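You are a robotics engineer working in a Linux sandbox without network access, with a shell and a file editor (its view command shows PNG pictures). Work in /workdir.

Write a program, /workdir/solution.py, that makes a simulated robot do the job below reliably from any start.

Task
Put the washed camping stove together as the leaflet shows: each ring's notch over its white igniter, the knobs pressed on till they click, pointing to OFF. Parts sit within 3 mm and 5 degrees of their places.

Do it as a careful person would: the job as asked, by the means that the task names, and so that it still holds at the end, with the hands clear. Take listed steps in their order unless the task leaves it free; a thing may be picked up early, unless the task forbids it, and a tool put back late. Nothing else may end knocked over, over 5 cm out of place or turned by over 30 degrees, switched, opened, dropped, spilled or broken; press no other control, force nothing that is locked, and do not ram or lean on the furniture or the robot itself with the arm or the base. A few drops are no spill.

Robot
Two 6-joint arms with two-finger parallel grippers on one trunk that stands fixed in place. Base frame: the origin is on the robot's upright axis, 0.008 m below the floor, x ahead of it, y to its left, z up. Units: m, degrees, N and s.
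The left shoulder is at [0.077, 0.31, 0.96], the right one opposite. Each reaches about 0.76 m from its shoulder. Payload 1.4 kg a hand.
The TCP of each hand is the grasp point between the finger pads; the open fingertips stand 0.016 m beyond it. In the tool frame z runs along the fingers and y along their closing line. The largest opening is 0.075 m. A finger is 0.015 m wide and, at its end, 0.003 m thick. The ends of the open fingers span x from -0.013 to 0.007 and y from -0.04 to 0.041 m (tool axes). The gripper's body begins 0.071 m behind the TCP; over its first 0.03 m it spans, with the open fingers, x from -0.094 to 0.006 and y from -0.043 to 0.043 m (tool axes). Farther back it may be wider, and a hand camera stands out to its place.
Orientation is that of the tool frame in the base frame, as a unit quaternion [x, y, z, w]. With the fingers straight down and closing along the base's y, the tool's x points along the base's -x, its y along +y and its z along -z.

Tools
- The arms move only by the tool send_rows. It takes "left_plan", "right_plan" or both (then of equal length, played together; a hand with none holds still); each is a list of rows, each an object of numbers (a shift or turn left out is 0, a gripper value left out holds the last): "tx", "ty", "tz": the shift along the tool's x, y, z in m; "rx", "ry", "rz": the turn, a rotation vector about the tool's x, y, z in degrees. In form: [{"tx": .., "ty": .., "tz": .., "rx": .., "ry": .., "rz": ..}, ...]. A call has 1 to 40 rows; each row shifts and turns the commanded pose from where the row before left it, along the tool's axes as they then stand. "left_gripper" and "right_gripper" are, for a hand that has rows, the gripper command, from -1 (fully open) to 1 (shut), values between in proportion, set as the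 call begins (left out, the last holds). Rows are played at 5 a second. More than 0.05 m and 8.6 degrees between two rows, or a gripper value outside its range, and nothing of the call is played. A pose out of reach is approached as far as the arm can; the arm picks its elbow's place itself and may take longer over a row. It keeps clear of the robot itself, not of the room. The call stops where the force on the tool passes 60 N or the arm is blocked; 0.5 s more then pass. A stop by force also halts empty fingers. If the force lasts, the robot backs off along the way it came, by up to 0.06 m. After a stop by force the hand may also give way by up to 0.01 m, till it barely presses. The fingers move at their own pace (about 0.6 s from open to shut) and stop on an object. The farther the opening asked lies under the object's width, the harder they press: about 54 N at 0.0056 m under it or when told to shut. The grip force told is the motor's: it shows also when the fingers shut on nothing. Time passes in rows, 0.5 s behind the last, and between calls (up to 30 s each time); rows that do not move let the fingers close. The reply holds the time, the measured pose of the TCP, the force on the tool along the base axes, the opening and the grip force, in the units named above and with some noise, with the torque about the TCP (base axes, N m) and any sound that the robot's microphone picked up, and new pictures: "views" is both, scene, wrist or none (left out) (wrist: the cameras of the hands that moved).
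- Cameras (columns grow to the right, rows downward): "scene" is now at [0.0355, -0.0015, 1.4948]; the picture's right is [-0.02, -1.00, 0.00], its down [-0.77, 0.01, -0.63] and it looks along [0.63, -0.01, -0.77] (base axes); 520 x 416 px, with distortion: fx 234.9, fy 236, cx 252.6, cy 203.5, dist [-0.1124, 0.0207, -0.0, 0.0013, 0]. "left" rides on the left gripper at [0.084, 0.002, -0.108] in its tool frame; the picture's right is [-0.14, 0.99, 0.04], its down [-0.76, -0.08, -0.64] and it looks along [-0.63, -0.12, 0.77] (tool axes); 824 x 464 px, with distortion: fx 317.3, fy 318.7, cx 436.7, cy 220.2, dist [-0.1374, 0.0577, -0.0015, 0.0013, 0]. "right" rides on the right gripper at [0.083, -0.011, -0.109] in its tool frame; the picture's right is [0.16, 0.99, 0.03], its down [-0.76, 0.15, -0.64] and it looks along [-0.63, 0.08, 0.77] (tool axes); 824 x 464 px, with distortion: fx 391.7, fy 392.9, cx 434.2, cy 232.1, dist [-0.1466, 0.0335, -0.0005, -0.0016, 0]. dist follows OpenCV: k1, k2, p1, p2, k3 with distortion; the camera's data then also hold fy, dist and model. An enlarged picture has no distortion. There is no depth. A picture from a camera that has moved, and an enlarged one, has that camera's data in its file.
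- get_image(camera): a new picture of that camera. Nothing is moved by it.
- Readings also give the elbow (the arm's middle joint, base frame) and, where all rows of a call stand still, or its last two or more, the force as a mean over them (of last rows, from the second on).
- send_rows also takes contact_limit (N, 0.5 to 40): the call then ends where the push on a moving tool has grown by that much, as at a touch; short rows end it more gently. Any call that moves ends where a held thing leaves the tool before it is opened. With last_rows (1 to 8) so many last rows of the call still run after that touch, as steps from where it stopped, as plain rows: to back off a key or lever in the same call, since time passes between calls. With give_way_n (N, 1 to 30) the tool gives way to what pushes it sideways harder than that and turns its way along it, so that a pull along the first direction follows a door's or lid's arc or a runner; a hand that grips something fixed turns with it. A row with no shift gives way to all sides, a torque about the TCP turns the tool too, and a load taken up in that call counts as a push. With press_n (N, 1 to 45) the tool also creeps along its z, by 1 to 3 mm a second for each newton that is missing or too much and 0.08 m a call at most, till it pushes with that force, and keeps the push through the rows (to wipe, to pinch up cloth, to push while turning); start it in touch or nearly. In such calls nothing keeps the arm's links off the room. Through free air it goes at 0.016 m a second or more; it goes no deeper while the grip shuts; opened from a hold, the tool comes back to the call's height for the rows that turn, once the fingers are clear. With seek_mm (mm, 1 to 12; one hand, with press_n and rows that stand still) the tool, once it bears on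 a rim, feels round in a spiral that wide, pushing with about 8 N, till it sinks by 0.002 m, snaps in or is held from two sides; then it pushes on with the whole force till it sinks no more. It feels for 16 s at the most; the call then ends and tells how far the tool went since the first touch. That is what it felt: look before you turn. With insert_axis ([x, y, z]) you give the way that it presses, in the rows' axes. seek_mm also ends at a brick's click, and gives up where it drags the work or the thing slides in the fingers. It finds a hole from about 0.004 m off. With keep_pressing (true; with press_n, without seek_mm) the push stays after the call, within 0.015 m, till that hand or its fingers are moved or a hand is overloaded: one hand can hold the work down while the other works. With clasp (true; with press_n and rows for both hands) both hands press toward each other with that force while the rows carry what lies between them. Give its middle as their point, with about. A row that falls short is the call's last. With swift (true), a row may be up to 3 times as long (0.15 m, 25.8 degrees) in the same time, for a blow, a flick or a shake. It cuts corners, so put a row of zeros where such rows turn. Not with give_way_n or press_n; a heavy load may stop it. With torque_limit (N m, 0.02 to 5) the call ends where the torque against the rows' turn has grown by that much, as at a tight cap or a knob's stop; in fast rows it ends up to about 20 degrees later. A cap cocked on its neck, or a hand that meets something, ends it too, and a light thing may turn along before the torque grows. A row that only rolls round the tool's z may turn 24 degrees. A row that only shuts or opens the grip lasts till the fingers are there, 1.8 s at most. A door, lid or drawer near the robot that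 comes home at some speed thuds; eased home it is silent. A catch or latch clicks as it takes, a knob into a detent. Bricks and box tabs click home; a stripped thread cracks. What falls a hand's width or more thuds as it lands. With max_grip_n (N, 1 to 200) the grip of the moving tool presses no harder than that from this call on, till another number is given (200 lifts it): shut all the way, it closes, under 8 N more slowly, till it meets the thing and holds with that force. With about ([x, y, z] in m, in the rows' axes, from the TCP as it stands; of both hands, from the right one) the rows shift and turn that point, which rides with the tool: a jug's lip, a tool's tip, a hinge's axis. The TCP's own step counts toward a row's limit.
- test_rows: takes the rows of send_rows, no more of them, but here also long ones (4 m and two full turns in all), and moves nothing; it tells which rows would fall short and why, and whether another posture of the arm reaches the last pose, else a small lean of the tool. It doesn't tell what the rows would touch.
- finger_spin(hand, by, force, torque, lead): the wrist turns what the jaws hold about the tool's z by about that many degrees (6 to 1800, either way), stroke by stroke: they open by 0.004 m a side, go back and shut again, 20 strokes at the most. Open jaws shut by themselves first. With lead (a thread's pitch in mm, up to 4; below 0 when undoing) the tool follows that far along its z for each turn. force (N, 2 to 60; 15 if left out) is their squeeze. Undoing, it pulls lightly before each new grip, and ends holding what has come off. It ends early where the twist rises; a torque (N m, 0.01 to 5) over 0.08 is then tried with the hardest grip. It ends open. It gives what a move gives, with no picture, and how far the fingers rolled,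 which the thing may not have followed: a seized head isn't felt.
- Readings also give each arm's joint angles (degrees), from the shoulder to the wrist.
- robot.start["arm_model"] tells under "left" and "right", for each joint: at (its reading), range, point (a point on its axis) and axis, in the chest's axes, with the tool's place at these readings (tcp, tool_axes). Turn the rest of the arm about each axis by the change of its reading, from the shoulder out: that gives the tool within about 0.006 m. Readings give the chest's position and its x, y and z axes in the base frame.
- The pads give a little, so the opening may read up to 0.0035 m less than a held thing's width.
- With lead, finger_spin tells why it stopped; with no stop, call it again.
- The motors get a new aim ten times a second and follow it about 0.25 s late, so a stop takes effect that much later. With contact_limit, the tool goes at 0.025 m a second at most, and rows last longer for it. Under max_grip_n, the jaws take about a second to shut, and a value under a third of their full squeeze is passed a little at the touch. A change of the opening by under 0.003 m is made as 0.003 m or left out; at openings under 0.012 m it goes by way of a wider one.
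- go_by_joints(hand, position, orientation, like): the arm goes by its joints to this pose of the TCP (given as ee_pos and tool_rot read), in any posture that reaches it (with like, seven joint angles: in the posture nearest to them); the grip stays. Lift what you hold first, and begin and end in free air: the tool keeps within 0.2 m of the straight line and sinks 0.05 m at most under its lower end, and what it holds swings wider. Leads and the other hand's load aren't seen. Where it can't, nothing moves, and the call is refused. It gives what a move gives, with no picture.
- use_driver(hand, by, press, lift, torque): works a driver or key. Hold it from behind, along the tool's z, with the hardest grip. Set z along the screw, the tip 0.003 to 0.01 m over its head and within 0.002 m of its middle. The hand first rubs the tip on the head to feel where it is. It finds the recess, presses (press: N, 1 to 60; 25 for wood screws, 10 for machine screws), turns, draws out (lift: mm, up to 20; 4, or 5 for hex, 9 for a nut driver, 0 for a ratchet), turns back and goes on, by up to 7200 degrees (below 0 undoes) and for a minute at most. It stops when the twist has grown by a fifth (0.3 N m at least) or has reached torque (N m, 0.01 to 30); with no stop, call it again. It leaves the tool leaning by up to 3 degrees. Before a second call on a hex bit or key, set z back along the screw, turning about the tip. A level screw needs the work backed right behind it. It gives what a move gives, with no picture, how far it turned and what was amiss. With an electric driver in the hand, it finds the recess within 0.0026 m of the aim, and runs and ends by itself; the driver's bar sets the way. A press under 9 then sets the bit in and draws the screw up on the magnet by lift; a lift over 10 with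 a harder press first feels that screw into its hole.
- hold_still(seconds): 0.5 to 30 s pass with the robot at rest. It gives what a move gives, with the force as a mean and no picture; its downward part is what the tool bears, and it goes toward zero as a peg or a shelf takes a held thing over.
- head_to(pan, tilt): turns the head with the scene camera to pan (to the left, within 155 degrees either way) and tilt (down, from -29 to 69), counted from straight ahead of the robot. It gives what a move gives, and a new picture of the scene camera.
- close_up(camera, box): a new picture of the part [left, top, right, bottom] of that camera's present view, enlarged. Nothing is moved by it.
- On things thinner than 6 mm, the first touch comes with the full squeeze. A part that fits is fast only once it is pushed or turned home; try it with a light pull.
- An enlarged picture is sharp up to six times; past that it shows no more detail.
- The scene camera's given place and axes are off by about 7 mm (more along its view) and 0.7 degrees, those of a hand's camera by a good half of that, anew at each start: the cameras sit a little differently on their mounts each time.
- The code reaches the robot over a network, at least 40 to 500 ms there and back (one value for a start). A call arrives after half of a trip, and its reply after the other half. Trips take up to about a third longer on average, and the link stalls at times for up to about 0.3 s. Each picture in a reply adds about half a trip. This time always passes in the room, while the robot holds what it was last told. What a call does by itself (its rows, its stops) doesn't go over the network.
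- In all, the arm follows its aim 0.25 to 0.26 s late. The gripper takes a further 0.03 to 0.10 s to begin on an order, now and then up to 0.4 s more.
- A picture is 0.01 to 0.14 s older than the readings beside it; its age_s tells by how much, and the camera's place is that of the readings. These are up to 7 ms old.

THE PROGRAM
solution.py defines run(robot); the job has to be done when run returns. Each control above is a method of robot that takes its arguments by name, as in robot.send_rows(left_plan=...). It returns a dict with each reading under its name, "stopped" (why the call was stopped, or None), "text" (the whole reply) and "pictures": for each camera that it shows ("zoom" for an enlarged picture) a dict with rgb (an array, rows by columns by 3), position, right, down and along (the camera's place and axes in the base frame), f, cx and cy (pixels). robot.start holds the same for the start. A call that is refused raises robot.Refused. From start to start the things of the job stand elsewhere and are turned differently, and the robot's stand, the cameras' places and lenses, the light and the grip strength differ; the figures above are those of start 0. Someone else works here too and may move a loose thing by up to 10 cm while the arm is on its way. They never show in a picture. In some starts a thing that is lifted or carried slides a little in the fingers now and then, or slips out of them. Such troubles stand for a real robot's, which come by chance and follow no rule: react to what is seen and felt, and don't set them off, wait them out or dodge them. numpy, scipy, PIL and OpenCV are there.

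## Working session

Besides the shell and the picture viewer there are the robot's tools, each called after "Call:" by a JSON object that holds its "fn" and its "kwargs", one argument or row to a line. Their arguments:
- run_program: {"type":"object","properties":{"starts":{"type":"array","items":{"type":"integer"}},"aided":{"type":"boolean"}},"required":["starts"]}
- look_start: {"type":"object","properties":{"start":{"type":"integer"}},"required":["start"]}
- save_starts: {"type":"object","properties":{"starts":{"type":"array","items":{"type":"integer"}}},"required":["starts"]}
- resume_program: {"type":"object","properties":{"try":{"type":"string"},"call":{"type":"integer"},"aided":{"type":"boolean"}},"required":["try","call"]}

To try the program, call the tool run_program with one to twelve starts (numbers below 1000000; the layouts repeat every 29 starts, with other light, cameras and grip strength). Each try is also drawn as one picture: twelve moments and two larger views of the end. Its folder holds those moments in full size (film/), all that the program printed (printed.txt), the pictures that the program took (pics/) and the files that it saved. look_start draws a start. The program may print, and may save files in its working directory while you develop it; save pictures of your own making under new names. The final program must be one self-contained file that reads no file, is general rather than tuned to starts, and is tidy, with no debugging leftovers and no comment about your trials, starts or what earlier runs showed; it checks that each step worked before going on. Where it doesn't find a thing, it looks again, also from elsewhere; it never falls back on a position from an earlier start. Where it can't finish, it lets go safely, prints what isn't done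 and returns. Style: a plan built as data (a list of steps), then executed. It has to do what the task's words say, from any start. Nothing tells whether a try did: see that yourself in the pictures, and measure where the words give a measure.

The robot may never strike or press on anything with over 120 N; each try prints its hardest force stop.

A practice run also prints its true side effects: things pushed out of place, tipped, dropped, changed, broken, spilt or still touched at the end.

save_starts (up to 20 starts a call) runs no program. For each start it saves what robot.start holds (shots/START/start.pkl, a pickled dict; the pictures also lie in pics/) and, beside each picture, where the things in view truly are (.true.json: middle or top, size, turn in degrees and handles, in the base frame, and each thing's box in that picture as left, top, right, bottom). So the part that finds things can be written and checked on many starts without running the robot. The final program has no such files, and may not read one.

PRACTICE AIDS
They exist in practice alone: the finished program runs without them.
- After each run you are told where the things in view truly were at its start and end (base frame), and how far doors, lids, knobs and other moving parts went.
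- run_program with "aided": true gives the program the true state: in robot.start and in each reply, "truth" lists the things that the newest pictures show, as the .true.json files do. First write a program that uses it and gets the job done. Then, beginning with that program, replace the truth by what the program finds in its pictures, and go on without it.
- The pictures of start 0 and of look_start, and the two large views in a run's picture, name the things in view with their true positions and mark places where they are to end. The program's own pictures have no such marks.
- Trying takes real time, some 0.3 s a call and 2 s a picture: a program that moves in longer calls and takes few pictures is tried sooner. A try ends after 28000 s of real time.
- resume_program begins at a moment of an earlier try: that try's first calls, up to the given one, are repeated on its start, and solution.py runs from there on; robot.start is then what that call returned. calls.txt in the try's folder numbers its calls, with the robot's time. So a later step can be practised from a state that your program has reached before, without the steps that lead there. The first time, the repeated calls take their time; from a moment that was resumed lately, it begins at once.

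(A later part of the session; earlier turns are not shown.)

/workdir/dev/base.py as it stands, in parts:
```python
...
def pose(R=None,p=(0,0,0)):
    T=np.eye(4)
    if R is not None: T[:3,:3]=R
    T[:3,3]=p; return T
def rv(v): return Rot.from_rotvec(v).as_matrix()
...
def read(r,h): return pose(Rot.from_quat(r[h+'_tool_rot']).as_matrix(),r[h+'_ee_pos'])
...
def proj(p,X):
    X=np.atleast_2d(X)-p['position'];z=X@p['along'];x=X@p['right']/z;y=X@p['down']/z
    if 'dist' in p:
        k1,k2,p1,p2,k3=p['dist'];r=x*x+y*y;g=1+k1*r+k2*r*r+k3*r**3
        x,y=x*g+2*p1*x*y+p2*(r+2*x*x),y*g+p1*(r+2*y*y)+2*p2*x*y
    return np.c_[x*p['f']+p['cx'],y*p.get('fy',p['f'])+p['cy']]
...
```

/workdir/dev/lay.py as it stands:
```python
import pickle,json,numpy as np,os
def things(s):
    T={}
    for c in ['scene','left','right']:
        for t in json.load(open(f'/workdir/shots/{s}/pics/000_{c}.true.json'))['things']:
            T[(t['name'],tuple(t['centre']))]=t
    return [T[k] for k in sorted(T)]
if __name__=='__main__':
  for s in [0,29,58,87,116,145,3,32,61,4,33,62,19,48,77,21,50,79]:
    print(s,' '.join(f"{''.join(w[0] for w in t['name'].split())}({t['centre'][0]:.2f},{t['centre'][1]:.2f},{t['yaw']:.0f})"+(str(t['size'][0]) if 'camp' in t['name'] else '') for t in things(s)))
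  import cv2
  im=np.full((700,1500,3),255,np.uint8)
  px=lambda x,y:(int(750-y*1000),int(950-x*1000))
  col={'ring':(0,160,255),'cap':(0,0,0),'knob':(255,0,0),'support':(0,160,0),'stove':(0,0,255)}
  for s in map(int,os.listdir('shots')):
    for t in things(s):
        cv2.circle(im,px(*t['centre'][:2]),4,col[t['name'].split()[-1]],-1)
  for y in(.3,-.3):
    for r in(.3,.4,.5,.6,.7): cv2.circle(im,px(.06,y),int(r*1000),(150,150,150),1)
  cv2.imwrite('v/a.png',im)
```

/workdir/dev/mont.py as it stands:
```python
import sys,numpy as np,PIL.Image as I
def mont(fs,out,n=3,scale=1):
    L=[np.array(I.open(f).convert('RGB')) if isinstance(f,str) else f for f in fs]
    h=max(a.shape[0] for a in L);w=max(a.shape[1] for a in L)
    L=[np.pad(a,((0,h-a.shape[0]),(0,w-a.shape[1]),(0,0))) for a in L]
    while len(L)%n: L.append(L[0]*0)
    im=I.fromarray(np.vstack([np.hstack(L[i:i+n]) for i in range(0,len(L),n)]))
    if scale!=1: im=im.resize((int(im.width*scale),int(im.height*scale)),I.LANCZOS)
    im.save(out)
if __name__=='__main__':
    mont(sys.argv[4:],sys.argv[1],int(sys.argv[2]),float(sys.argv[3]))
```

View /workdir/v/a.png

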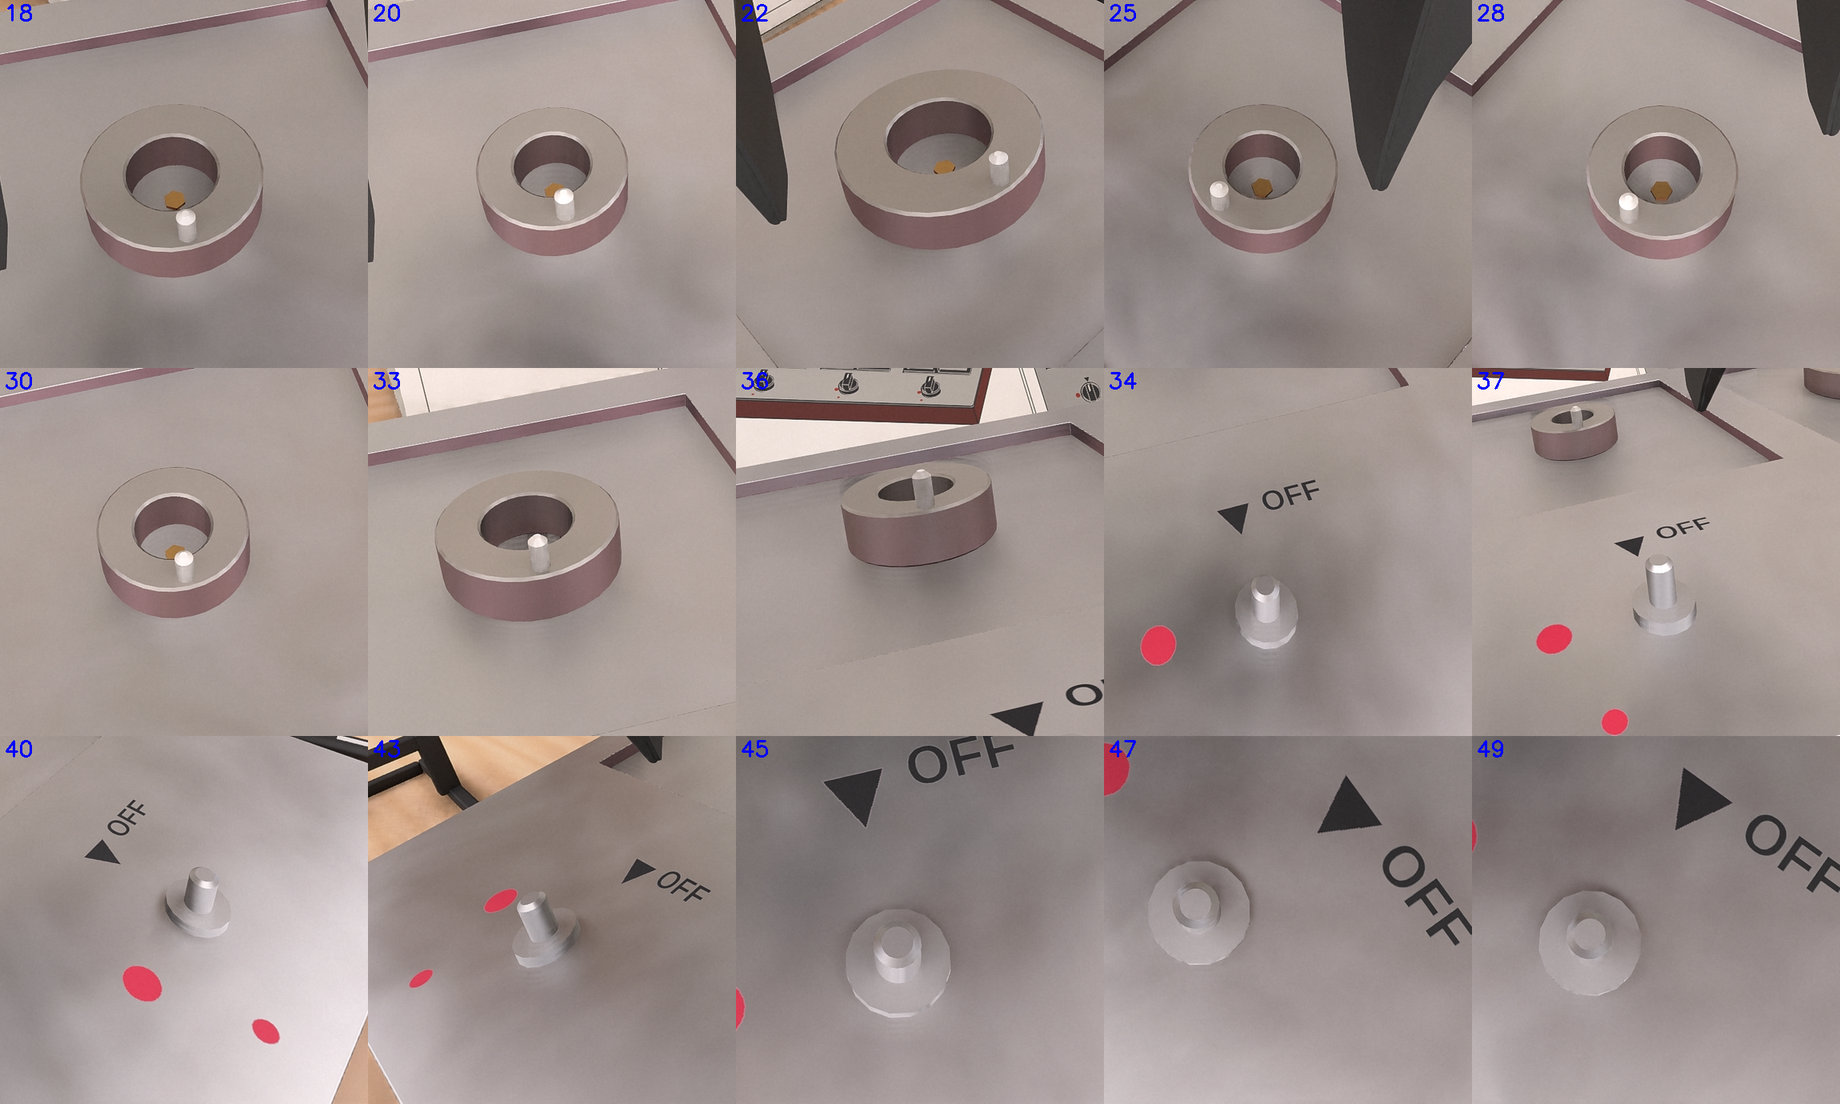

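View /workdir/v/b.png

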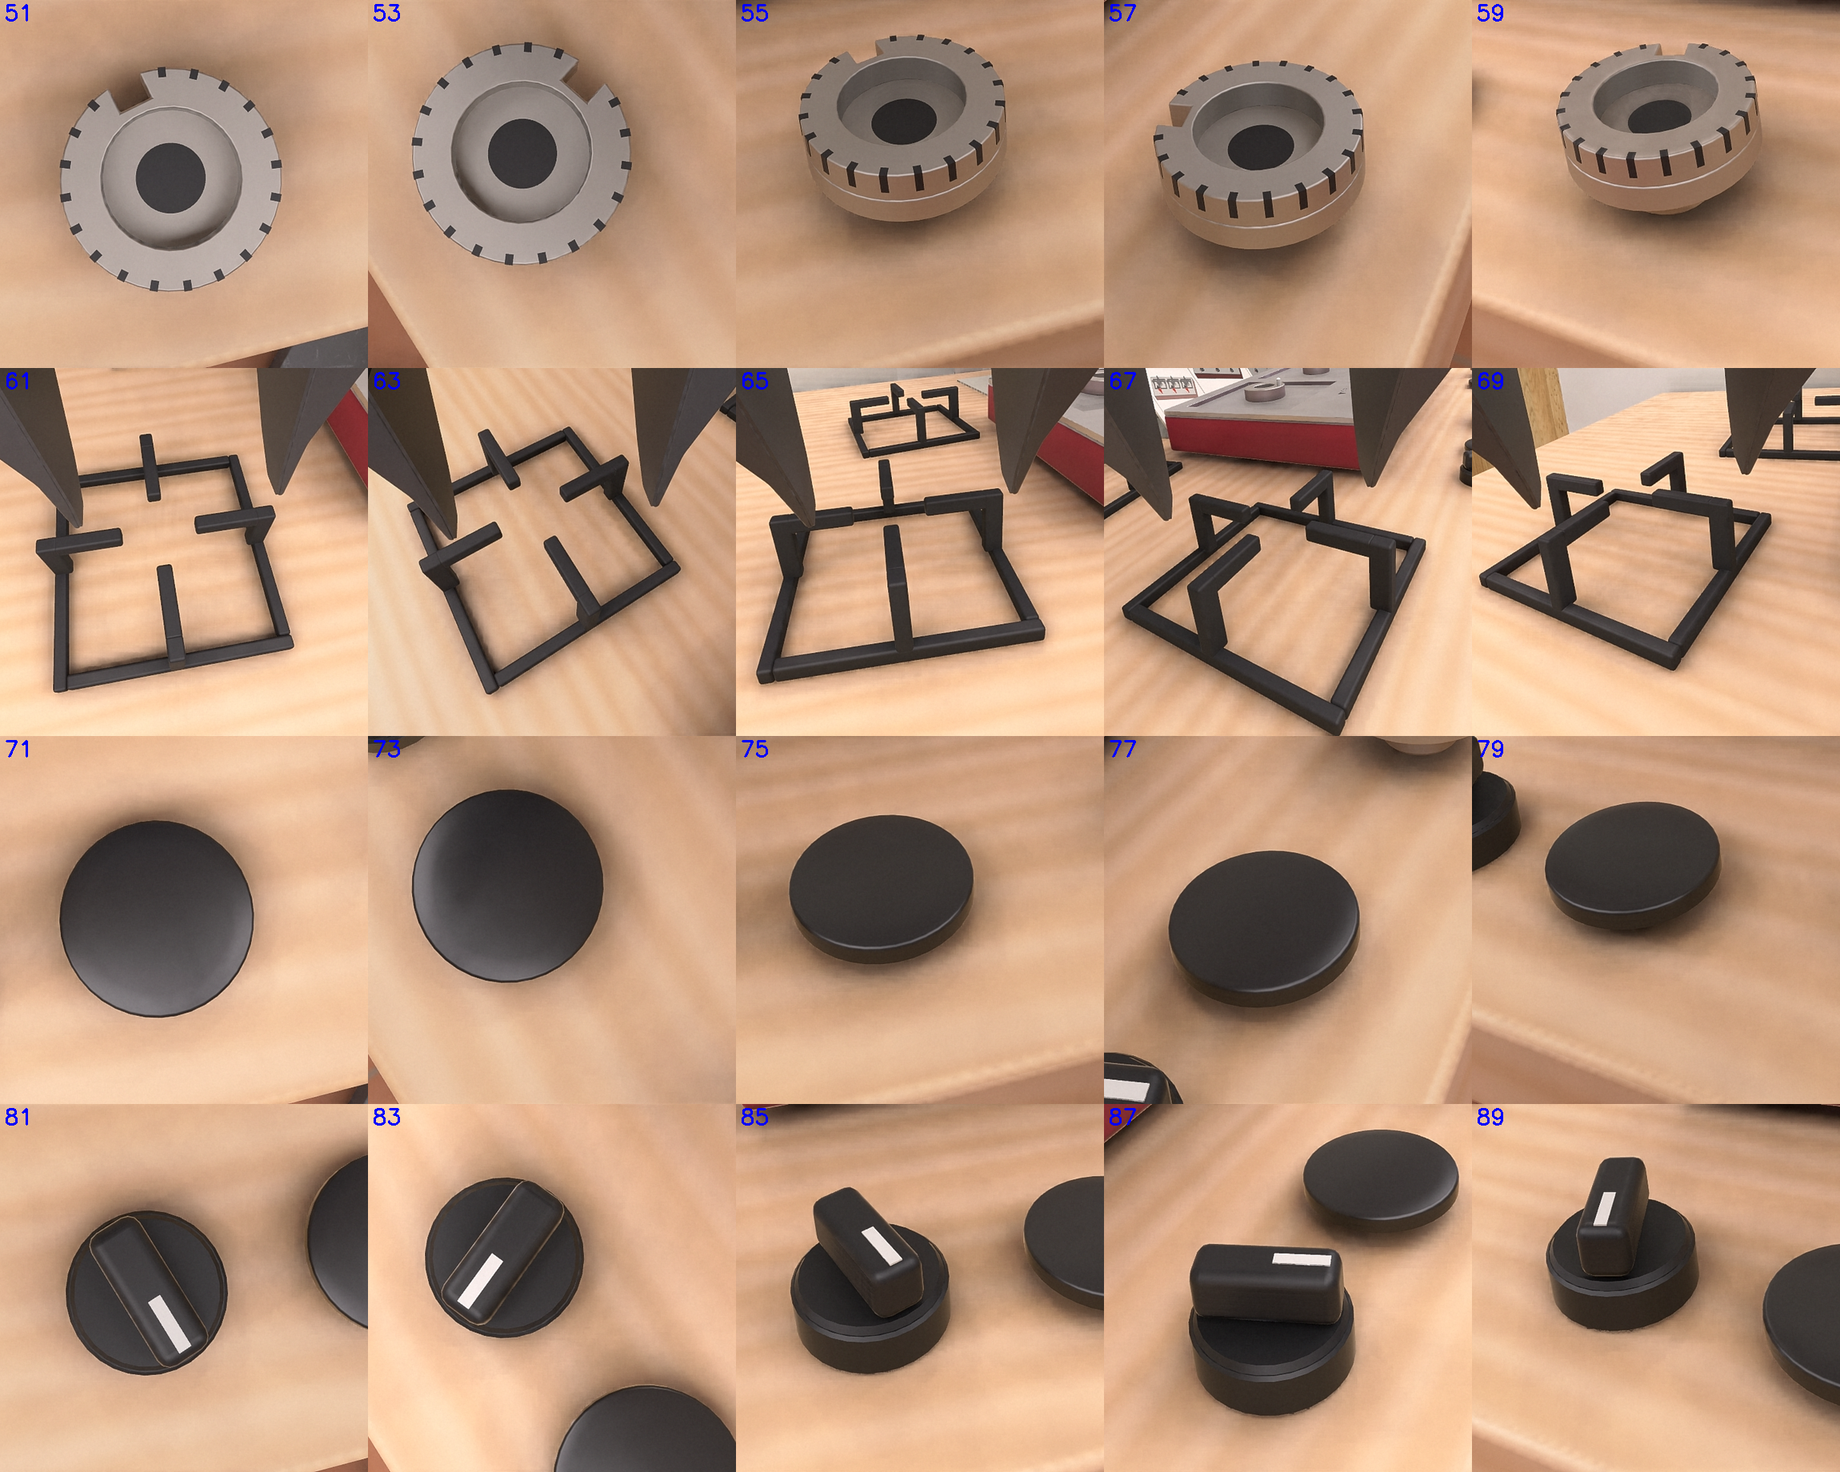

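```bash
cd /workdir; cat > dev/m1.py <<'E'
import sys;sys.path.insert(0,'/workdir/dev')
from base import *;from mont import mont;import cv2
from lay import things
L=pickle.load(open('runs/008_start25/log.pkl','rb'))
st=things(25)[0];s=st['size'][0]/.48
S=pose(rv([0,0,np.radians(st['yaw'])])*s,[*st['centre'][:2],st['foot_top_z'][0]])
x,y=np.meshgrid(np.arange(-.27,.27,.0005/1.5),np.arange(.15,-.18,-.0005/1.5))
X=(S@np.c_[x.ravel(),y.ravel(),0*x.ravel()+.056,np.ones(x.size)].T).T[:,:3]
out=None
for p in L[1:5]:
    u=proj(p,X).reshape(*x.shape,2).astype('f')
    a=cv2.remap(p['rgb'],u,None,cv2.INTER_CUBIC);m=cv2.erode((a.sum(2)>0).astype('uint8'),np.ones((9,9)))>0
    if out is None: out=a
    out[m]=a[m]
mont([out],'v/a.png',1);print(out.shape)
mont([L[i]['rgb'] for i in(17,29,32,35,38,41)],'v/b.png',2)
E
python3 dev/m1.py
```

```text
(990, 1621, 3)
```

View /workdir/v/a.png

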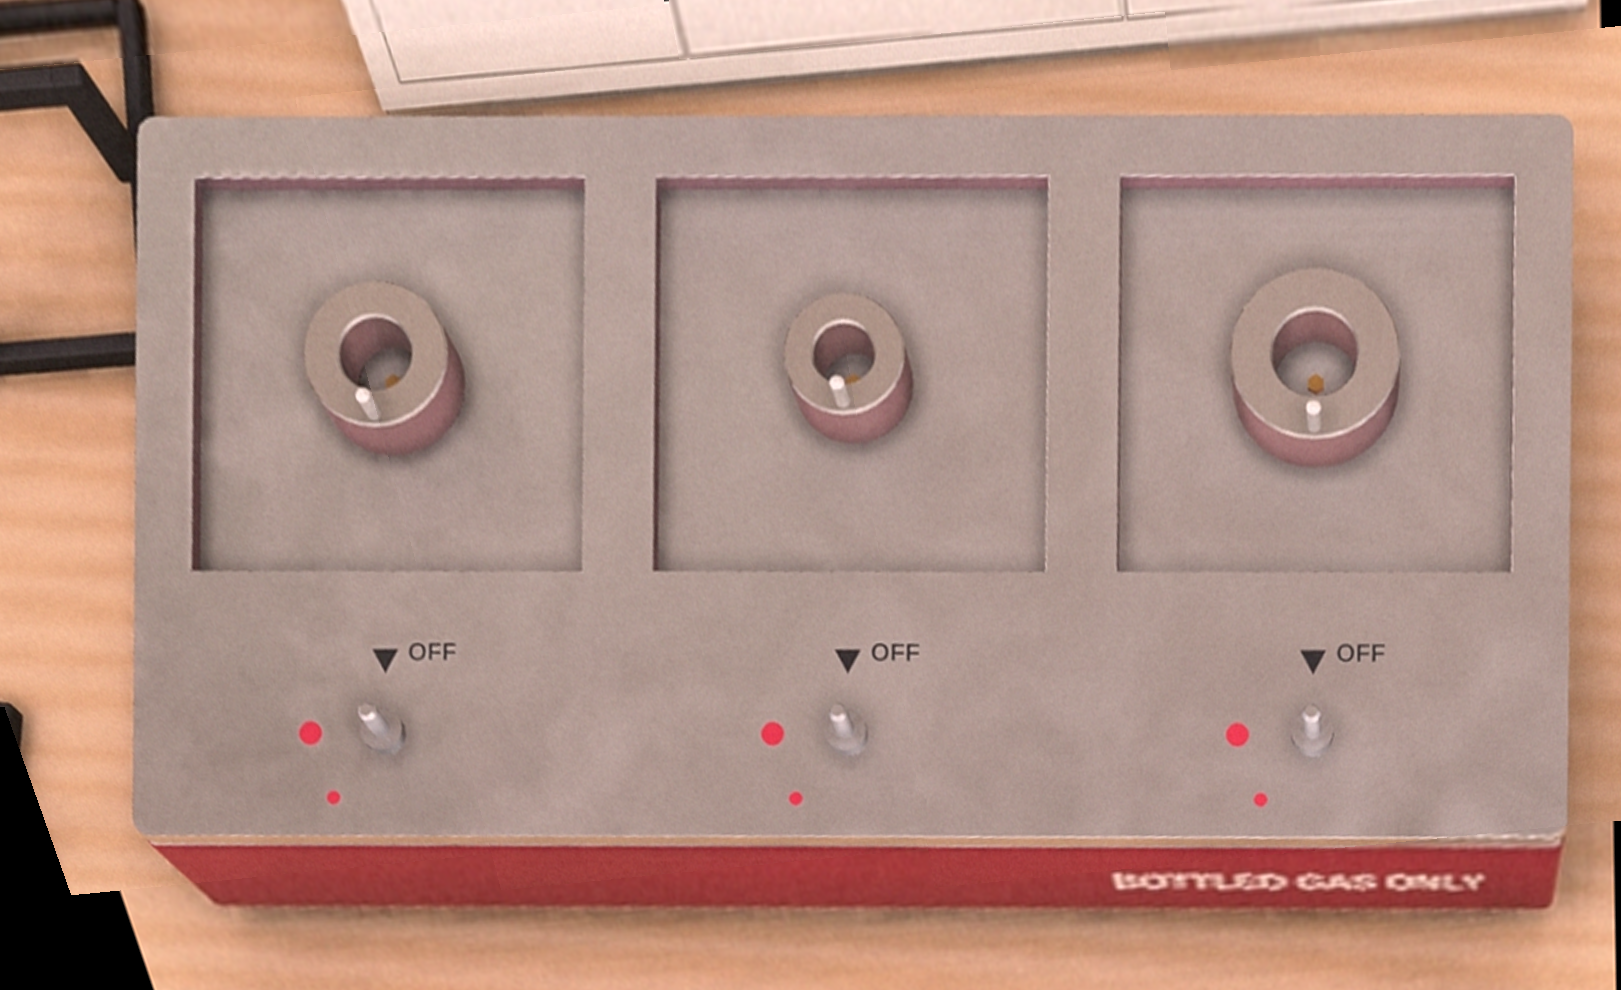

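View /workdir/v/b.png

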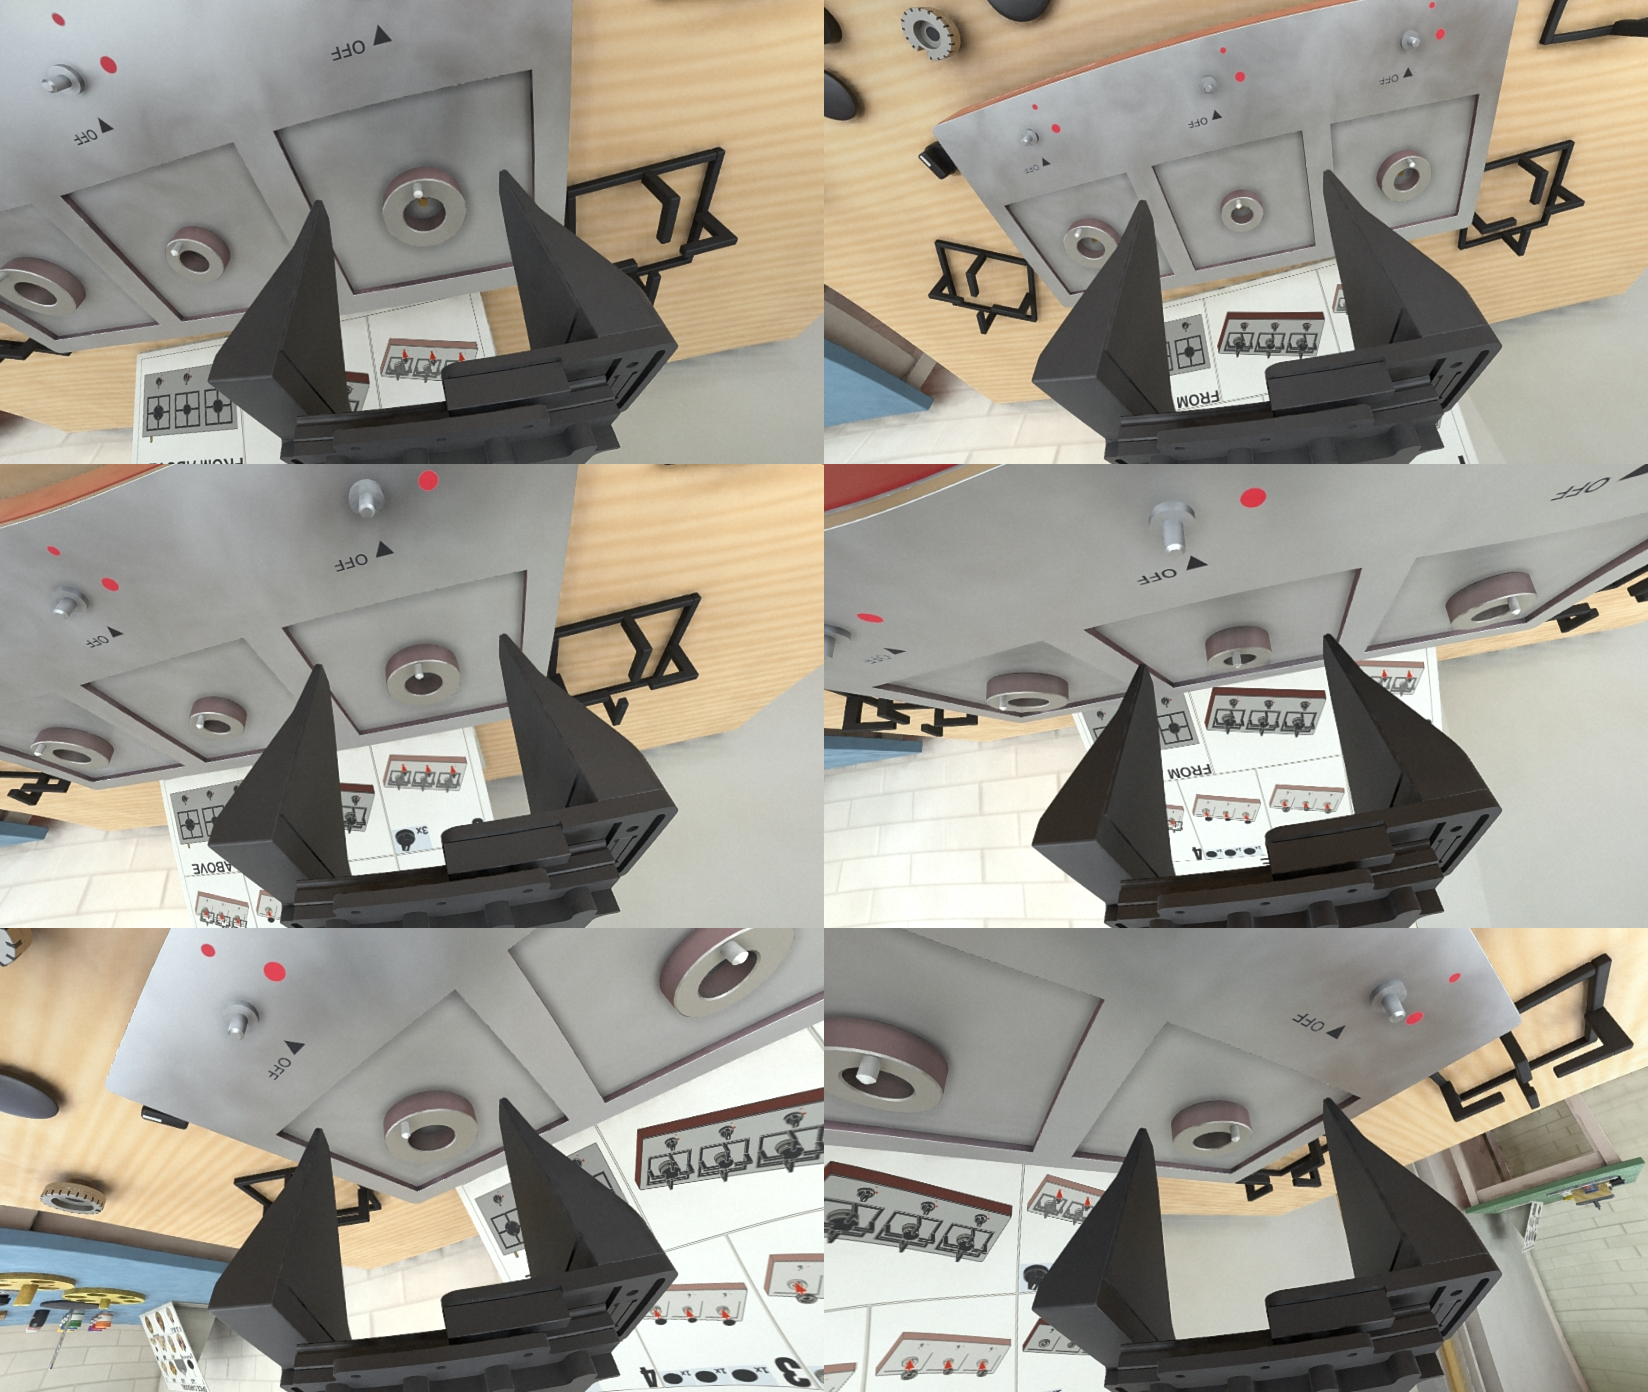

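```bash
cd /workdir; mkdir -p src; cat > src/a_geometry.py <<'E'
import itertools
from dataclasses import dataclass, field

import cv2
import numpy as np
from scipy.spatial import ConvexHull
from scipy.spatial.transform import Rotation

MM = 0.001
DEG = np.pi / 180
UP = np.array([0.0, 0.0, 1.0])
inv = np.linalg.inv
norm = np.linalg.norm


# ---------------------------------------------------------------- geometry

def rotation(vector):
    return cv2.Rodrigues(np.array(vector, float))[0]


def rotation_vector(matrix):
    return Rotation.from_matrix(matrix[:3, :3]).as_rotvec()


def frame(axes=None, origin=(0, 0, 0)):
    pose = np.eye(4)
    if axes is not None:
        pose[:3, :3] = axes
    pose[:3, 3] = origin
    return pose


def upright(origin, yaw=0.0):
    return frame(rotation(UP * yaw), origin)


def raised(pose, height):
    return frame(origin=UP * height) @ pose


def apply(pose, points):
    return np.asarray(points, float) @ pose[:3, :3].T + pose[:3, 3]


def nudged(pose, step):
    """The pose shifted by step[:3] and turned by step[3:] about its own origin, in outer axes."""
    return frame(rotation(step[3:]) @ pose[:3, :3], pose[:3, 3] + step[:3])


def offset(start, end):
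    """The step that nudges one pose into another."""
    return np.r_[end[:3, 3] - start[:3, 3], rotation_vector(end[:3, :3] @ start[:3, :3].T)]


def yaw_of(pose):
    return np.arctan2(pose[1, 0] - pose[0, 1], pose[0, 0] + pose[1, 1])


def tilt_of(pose):
    return np.arccos(np.clip(pose[2, 2], -1, 1))


def wrapped(angle, period=2 * np.pi):
    return (angle + period / 2) % period - period / 2


def unit(vectors):
    return vectors / (norm(vectors, axis=-1, keepdims=True) + 1e-12)


def dot(a, b):
    return np.einsum("...i,...i->...", a, b)


def circle(radius, corners=32, middle=(0, 0)):
    angles = np.arange(corners) * 2 * np.pi / corners
    return np.c_[np.cos(angles), np.sin(angles)] * radius + middle


def rectangle(x0, x1, y0, y1):
    return np.array([[x0, y0], [x1, y0], [x1, y1], [x0, y1]], float)


def level(outline, z):
    return np.c_[outline, np.full(len(outline), float(z))]
E
cat > src/b_shape.py <<'E'
# ---------------------------------------------------------------- shapes

DARK, SHADED, LIGHT = 0.0, 0.5, 1.0


class Shape:
    """A thing as the cameras see it: convex blocks, and short edges between faces of known tone.

    It is drawn in millimetres at nominal size and stored in metres. Each edge row holds its
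    middle, its run, the normals of the faces on its left and right, and their two tones.
    """

    def __init__(self):
        self.edges = np.zeros((0, 14))
        self.blocks = []
        self.faces = []

    def add_edges(self, starts, ends, normals, tones, pieces=1):
        run = (ends - starts) / pieces * MM
        left, right = (np.broadcast_to(normal, starts.shape) for normal in normals)
        for piece in range(pieces):
            rows = np.c_[starts * MM + run * (piece + 0.5), run, left, right,
                         np.tile(tones, (len(starts), 1))]
            self.edges = np.r_[self.edges, rows]

    def add_mark(self, outline, tone=DARK, pieces=1, sides=slice(None)):
        """A flat patch of colour; the outline runs anticlockwise as seen from outside."""
        normal = unit(np.cross(outline[1] - outline[0], outline[2] - outline[1]))
        self.add_edges(outline[sides], np.roll(outline, -1, 0)[sides], (normal, normal),
                       (tone, DARK if tone == LIGHT else LIGHT), pieces)

    def add_block(self, corners):
        self.blocks.append(corners * MM)
        self.faces.append(np.unique(ConvexHull(corners * MM).equations.round(6), axis=0))

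    def add_loft(self, outlines, tones=DARK, pieces=(1, 2), solid=True):
        """A body through a stack of outlines; tones are those of its foot, each band and its top."""
        stack = np.array(outlines, float)
        ahead = np.roll(stack, -1, 1)
        axis = np.tile(unit(stack[-1].mean(0) - stack[0].mean(0)), (1, stack.shape[1], 1))
        normals = np.r_[-axis, unit(np.cross((ahead - stack)[:-1], np.diff(stack, axis=0))), axis]
        tones = np.broadcast_to(tones, len(normals))
        for i, outline in enumerate(stack):
            self.add_edges(outline, ahead[i], normals[[i + 1, i]], tones[[i + 1, i]], pieces[0])
            if i:
                self.add_edges(stack[i - 1], outline, (np.roll(normals[i], 1, 0), normals[i]),
                               tones[[i, i]], pieces[1])
        if solid:
            self.add_block(stack.reshape(-1, 3))

    def add_turned(self, profile, tones=DARK, middle=(0, 0), corners=32):
        self.add_loft([level(circle(radius, corners, middle), z) for radius, z in profile], tones)

    def hides(self, points, eye, margin):
        """Which points lie behind this shape, grown by a margin, as seen from the eye."""
        hidden = np.zeros(len(points), bool)
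        rays = eye - points
        for block, faces in zip(self.blocks, self.faces):
            middle = block.mean(0)
            reach = norm(block - middle, axis=1).max() + 2 * abs(margin)
            near = np.flatnonzero(norm(np.cross(middle - points, unit(rays)), axis=1) < reach)
            rate = rays[near] @ faces[:, :3].T + 1e-12
            cross = (margin - faces[:, 3] - points[near] @ faces[:, :3].T) / rate
            enter = np.where(rate < 0, cross, 0).max(1, initial=0)
            leave = np.where(rate > 0, cross, 1).min(1, initial=1)
            hidden[near[enter < leave]] = True
        return hidden

    def seen_from(self, eye):
        """The edges that show from the eye, and for each +1 if its left is the darker side, else -1."""
        sight = unit(eye - self.edges[:, :3])
        left = np.where(dot(sight, self.edges[:, 6:9]) > 0, self.edges[:, 12], LIGHT)
        right = np.where(dot(sight, self.edges[:, 9:12]) > 0, self.edges[:, 13], LIGHT)
        shown = np.flatnonzero(left != right)
        shown = shown[~self.hides(self.edges[shown, :3] + sight[shown] * 0.5 * MM, eye, -0.05 * MM)]
        return shown, np.sign(right - left)[shown]
E
cat > dev/models.py <<'E'
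exec(open('/workdir/src/a_geometry.py').read());exec(open('/workdir/src/b_shape.py').read())
from types import SimpleNamespace as NS
STOVE=dict(hy=120,pitch=155,wy=33.6,wh=65.4,wd=5,sy=-86.5,d1x=-25.3,d1y=-86.6,d1r=3.8,d2x=-17.4,d2y=-108.2,d2r=2.2,ty0=-58.4,ty1=-66.5,tw=4.2,H=50,plate=4,fy=119,r0=24,r1=20,r2=28,h0=12,h1=10,h2=14,bt=9,bt2=9,wh2=65.4)
def stove(d):
    d=NS(**d);S=Shape()
    for i,(r,hr) in enumerate([(d.r0,d.h0),(d.r1,d.h1),(d.r2,d.h2)]):
        x=(i-1)*d.pitch
        S.add_mark(level(circle(d.d1r,20,(x+d.d1x,d.d1y)),0));S.add_mark(level(circle(d.d2r,16,(x+d.d2x,d.d2y)),0))
        S.add_mark(level([[x,d.ty1],[x+d.tw,d.ty0],[x-d.tw,d.ty0]],0),pieces=4)
        for k in range(4):
            wall=np.array([[-60,d.wh2,-d.wd],[60,d.wh2,-d.wd],[60,d.wh2,-.4],[-60,d.wh2,-.4]])
            S.add_mark(apply(upright([x,d.wy,0],k*np.pi/2),wall),pieces=20,sides=[0,2])
        S.add_loft([level(circle(r,48,(x,d.wy)),z) for z in(-d.wd,d.bt)],[LIGHT,SHADED,LIGHT])
        o=level(circle(hr,32,(x,d.wy)),d.bt2);n=-unit(level(circle(1,32),0))
        S.add_edges(o,np.roll(o,-1,0),(n,n),(SHADED,LIGHT))
        S.blocks.pop();S.faces.pop();S.add_block(np.r_[level(circle(r,16,(x,d.wy)),-d.wd),level(circle(r,16,(x,d.wy)),d.bt-1)])
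    S.add_mark(np.array([[-230,-d.fy,-d.H],[230,-d.fy,-d.H],[230,-d.fy,-d.plate],[-230,-d.fy,-d.plate]]),pieces=50,sides=[0,2])
    return S
E
cat > dev/ef.py <<'E'
import sys;sys.path.insert(0,'/workdir/dev')
from models import *
import pickle
from mont import mont
np.set_printoptions(precision=2,suppress=True,linewidth=170)
class View:
    def __init__(s,p,w=(0.1,.7,.2)):
        s.rgb=p['rgb'];s.f=np.array([p['f'],p.get('fy',p['f'])]);s.c=np.array([p['cx'],p['cy']]);s.dist=p.get('dist',np.zeros(5))
        s.pose=frame(Rotation.from_matrix(np.c_[p['right'],p['down'],p['along']]).as_matrix(),p['position'])
        s.g=cv2.GaussianBlur(s.rgb.astype('f')@np.array(w,'f'),(0,0),.7)
    def project(s,P):
        z=np.maximum(P[...,2],1e-3);x=P[...,0]/z;y=P[...,1]/z
        k1,k2,p1,p2,k3=s.dist;r=np.minimum(x*x+y*y,3.5);g=1+k1*r+k2*r*r+k3*r**3
        return np.stack([x*g+2*p1*x*y+p2*(r+2*x*x),y*g+p1*(r+2*y*y)+2*p2*x*y],-1)*s.f+s.c
    def inside(s,u,m=2): return (u[...,0]>m)&(u[...,1]>m)&(u[...,0]<s.g.shape[1]-1-m)&(u[...,1]<s.g.shape[0]-1-m)
def search(v,S,T,rng,mask=None):
    idx,sg=S.seen_from(inv(T)[:3,3]);E=S.edges[idx]
    P=apply(T,E[:,:3]);u=v.project(P);t=(v.project(apply(T,E[:,:3]+.1*E[:,3:6]))-u)*10*sg[:,None]
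    ln=norm(t,axis=1);t=unit(t);n=np.c_[-t[:,1],t[:,0]]
    k=v.inside(u,4)&(P[:,2]>.02)
    if mask is not None: k[k]&=~mask[u[k,1].astype(int),u[k,0].astype(int)]
    idx,u,t,n,ln,P=idx[k],u[k],t[k],n[k],ln[k],P[k]
    if len(idx)==0: return idx,u,n,ln,ln>0
    o=np.arange(-rng-1,rng+1.01,.5)
    pr=sum(cv2.remap(v.g,(u[:,None]+n[:,None]*o[:,None]+(t*a*np.minimum(ln,8)[:,None])[:,None]).astype('f'),None,cv2.INTER_CUBIC,borderMode=cv2.BORDER_REPLICATE) for a in(-.25,0,.25))/3
    g=pr[:,2:]-pr[:,:-2];o=o[2:-2];a,b,c=g[:,:-2],g[:,1:-1],g[:,2:]
    sc=np.where((b>=a)&(b>c),b,0)*np.exp(-.5*(o/rng/.7)**2);j=sc.argmax(1);i=np.arange(len(j))
    a,b,c=a[i,j],b[i,j],c[i,j];off=o[j]+.25*np.clip((a-c)/(a-2*b+c-1e-6),-1,1)
    return idx,u+n*off[:,None],n,np.minimum(ln/3,1)/(.25**2+(.00012*v.f[0]/P[:,2])**2),(sc[i,j]>0)&(b>3)
def fit(vs,S,T,rngs,masks=None,prior=(.02,.1)):
    T0=T
    for rng in rngs:
        M=[search(v,S,T,max(2,round(rng*v.f[0]/vs[0].f[0])),None if masks is None else masks[i]) for i,v in enumerate(vs)]
        for it in range(4):
            res=lambda T:np.concatenate([dot(v.project(apply(T,S.edges[m[0],:3]))-m[1],m[2]) for v,m in zip(vs,M)])
            r=res(T);J=np.array([(res(nudged(T,e*1e-6))-r)*1e6 for e in np.eye(6)]).T
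            w=np.concatenate([m[3]*m[4] for m in M]);sc=np.concatenate([np.full(len(m[0]),max(.5,rng*v.f[0]/vs[0].f[0]/(2+2*it))) for v,m in zip(vs,M)])
            w=w/(1+(r/sc)**2)**2;Pm=np.diag(np.repeat(prior,3)**-2.)
            T=nudged(T,np.linalg.solve(J.T*w@J+Pm,-J.T*w@r+Pm@offset(T,T0)))
    good=np.concatenate([m[4] for m in M])
    return T,M,(good&(abs(r)<2*sc)).mean()
def coarse(v,S,T,R,mask=None,blur=1.5,step=2):
    idx,sg=S.seen_from(inv(T)[:3,3]);E=S.edges[idx]
    P=apply(T,E[:,:3]);u=v.project(P);t=(v.project(apply(T,E[:,:3]+.1*E[:,3:6]))-u)*10*sg[:,None]
    k=v.inside(u)&(P[:,2]>.02);u,t=u[k],t[k];t=unit(t)*np.minimum(norm(t,axis=1),3)[:,None]
    g=cv2.GaussianBlur(v.g,(0,0),blur);gy,gx=np.gradient(g);m=np.hypot(gx,gy)+2;gx=np.pad(gx/m,R);gy=np.pad(gy/m,R)
    sc=0
    for (x,y),(a,b) in zip(u.round().astype(int),t): sc=sc-b*gx[y:y+2*R+1:step,x:x+2*R+1:step]+a*gy[y:y+2*R+1:step,x:x+2*R+1:step]
    j=np.unravel_index(sc.argmax(),sc.shape);return (np.array(j[::-1])*step-R),sc.max()/norm(t,axis=1).sum()
def draw(v,S,T,m=None,k=1):
    a=cv2.resize(v.rgb,None,fx=k,fy=k,interpolation=cv2.INTER_CUBIC);idx,_=S.seen_from(inv(T)[:3,3]);u=v.project(apply(T,S.edges[idx,:3]))
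    for p in u[v.inside(u)]: cv2.circle(a,tuple((((p+.5)*k-.5)*16).astype(int).tolist()),12,(0,255,0),-1,cv2.LINE_AA,4)
    return a
def bundle(build,d,free,shots,rngs=(2,),rounds=3):
    for rd in range(rounds):
        S=build(d);Ss=[build({**d,k:d[k]+.01}) for k in free];A=np.eye(len(free))*.3;B=0
        for sh in shots:
            sh['T'],M,sh['q']=fit(sh['v'],S,sh['T'],rngs,sh.get('m'));T=sh['T']
            res=lambda S,T:np.concatenate([dot(v.project(apply(T,S.edges[m[0],:3]))-m[1],m[2]) for v,m in zip(sh['v'],M)])
            r=res(S,T);J=np.array([(res(S,nudged(T,e*1e-6))-r)*1e6 for e in np.eye(6)]).T;K=np.array([(res(s,T)-r)*100 for s in Ss]).T
            w=np.concatenate([m[3]*m[4] for m in M]);w=w/(1+r*r*w/4)
            X=np.linalg.solve(J.T*w@J+np.eye(6),J.T*w@np.c_[K,r]);Z=np.c_[K,r]-J@X;K,r=Z[:,:-1],Z[:,-1]
            A=A+K.T*w@K;B=B-K.T*w@r
        for k,x in zip(free,np.linalg.solve(A,B)): d[k]+=float(x)
    print({k:round(v,2) for k,v in d.items()});print(np.sqrt(np.diag(inv(A))),np.array([s['q'] for s in shots]))
E
cat > dev/m2.py <<'E'
from ef import *
from lay import things
L=pickle.load(open('runs/008_start25/log.pkl','rb'))
st=things(25)[0];s=st['size'][0]/.48
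W=upright([*st['centre'][:2],st['foot_top_z'][0]],st['yaw']*DEG)@frame(origin=np.array([0,-.011,.052])*s)
d=dict(STOVE);S=stove(d);shots=[]
for i,p in enumerate(L[:44]):
    if p['box'] is None:
        vs=[View(p)]+[View(q) for q in itertools.takewhile(lambda q:q['tag'] in('bay','stove','burner','spindle'),L[i+1:])]
        ms=[cv2.dilate(cv2.morphologyEx((v.rgb.max(2)<85).astype('uint8'),cv2.MORPH_OPEN,np.ones((11,11))),np.ones((15,15)))>0 if j==0 else None for j,v in enumerate(vs)]
        if i==0: vs=vs[1:];ms=ms[1:]
        T=inv(vs[0].pose)@W;T[:3,3]/=s
        best=[]
        for rx in(-3,0,3):
          for ry in(-3,0,3):
           for rz in(-4,-2,0,2,4):
            T1=frame(rotation(np.array([rx,ry,rz])*DEG*(.1 if i==0 else 1)))@T;sh,q=coarse(vs[0],S,T1,20);best.append((q,frame(rotation([-sh[1]/vs[0].f[0],sh[0]/vs[0].f[0],0]))@T1))
        best.sort(key=lambda b:-b[0])
        T,M,q=max((fit(vs[:1],S,b[1],[10,6,4,3,2],ms) for b in best[:4]),key=lambda r:r[2]);print(i,q)
        shots.append(dict(v=vs,T=T,m=ms,i=i))
free=[k for k in d if k not in('hy','pitch','wy','sy','wh')]
bundle(stove,d,free,shots,(4,3),3);bundle(stove,d,free,shots,(2,),3)
S=stove(d)
for sh in shots:
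    T=sh['T'].copy();T[:3,3]*=s;print(sh['i'],offset(sh['v'][0].pose,W@inv(T))/[MM,MM,MM,DEG,DEG,DEG])
mont([draw(shots[i]['v'][j],S,shots[i]['T']) for i,j in[(0,0),(1,0),(8,0),(8,1),(9,0),(7,1)]],'v/a.png',2)
pickle.dump((d,[(sh['i'],sh['T']) for sh in shots]),open('v/stovefit.pkl','wb'))
E
time python3 dev/m2.py
```

```text
0 0.907202216066482
17 0.8614609571788413
19 0.8568019093078759
21 0.8564356435643564
24 0.8666666666666667
27 0.9240924092409241
29 0.848585690515807
32 0.8212765957446808
35 0.8024439918533605
38 0.7573529411764706
41 0.8371212121212122
{'hy': 120, 'pitch': 155, 'wy': 33.6, 'wh': 65.4, 'wd': 4.9, 'sy': -86.5, 'd1x': -24.89, 'd1y': -86.37, 'd1r': 3.84, 'd2x': -16.98, 'd2y': -107.87, 'd2r': 2.26, 'ty0': -58.27, 'ty1': -66.43, 'tw': 4.36, 'H': 44.78, 'plate': 1.62, 'fy': 120.2, 'r0': 23.91, 'r1': 19.88, 'r2': 27.88, 'h0': 12.09, 'h1': 10.12, 'h2': 14.1, 'bt': 8.02, 'bt2': 8.15, 'wh2': 65.53}
[0.01 0.02 0.02 0.01 0.02 0.02 0.01 0.02 0.06 0.03 0.13 0.12 0.04 0.01 0.01 0.01 0.03 0.02 0.03 0.01 0.02 0.01] [0.91 0.93 0.91 0.95 0.88 0.93 0.94 0.93 0.94 0.93 0.95]
{'hy': 120, 'pitch': 155, 'wy': 33.6, 'wh': 65.4, 'wd': 4.9, 'sy': -86.5, 'd1x': -24.89, 'd1y': -86.36, 'd1r': 3.84, 'd2x': -16.97, 'd2y': -107.85, 'd2r': 2.26, 'ty0': -58.26, 'ty1': -66.42, 'tw': 4.36, 'H': 44.39, 'plate': 1.07, 'fy': 120.36, 'r0': 23.91, 'r1': 19.88, 'r2': 27.88, 'h0': 12.09, 'h1': 10.13, 'h2': 14.11, 'bt': 8.02, 'bt2': 8.14, 'wh2': 65.54}
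[0.01 0.02 0.02 0.01 0.02 0.02 0.01 0.02 0.06 0.03 0.13 0.1  0.04 0.01 0.01 0.01 0.03 0.02 0.03 0.01 0.02 0.01] [0.95 0.93 0.9  0.92 0.86 0.93 0.93 0.92 0.94 0.92 0.95]
0 [-0.67  1.57 -5.66  0.62  0.1   0.48]
17 [ 1.7   2.98 -6.95 -1.66  1.56 -0.74]
19 [ 1.48  4.42 -6.24 -0.75  1.9  -0.95]
21 [ 2.68  6.42 -7.81  0.53  2.33 -1.12]
24 [ 1.06  1.28 -7.08 -0.67  1.85 -1.02]
27 [-0.87  6.25 -7.32 -0.67  1.77 -0.38]
29 [ 2.92  3.42 -5.92 -0.64  1.85 -0.79]
32 [ 2.15  1.13 -7.41 -1.34  1.85 -1.16]
35 [ 2.69  5.2  -9.48  0.42  2.3  -1.3 ]
38 [ 4.32  7.02 -8.29  0.74  2.16 -1.08]
41 [-0.31  1.58 -7.62 -0.82  2.61 -1.38]
real	0m9.608s
user	0m8.687s
sys	0m1.064s
```

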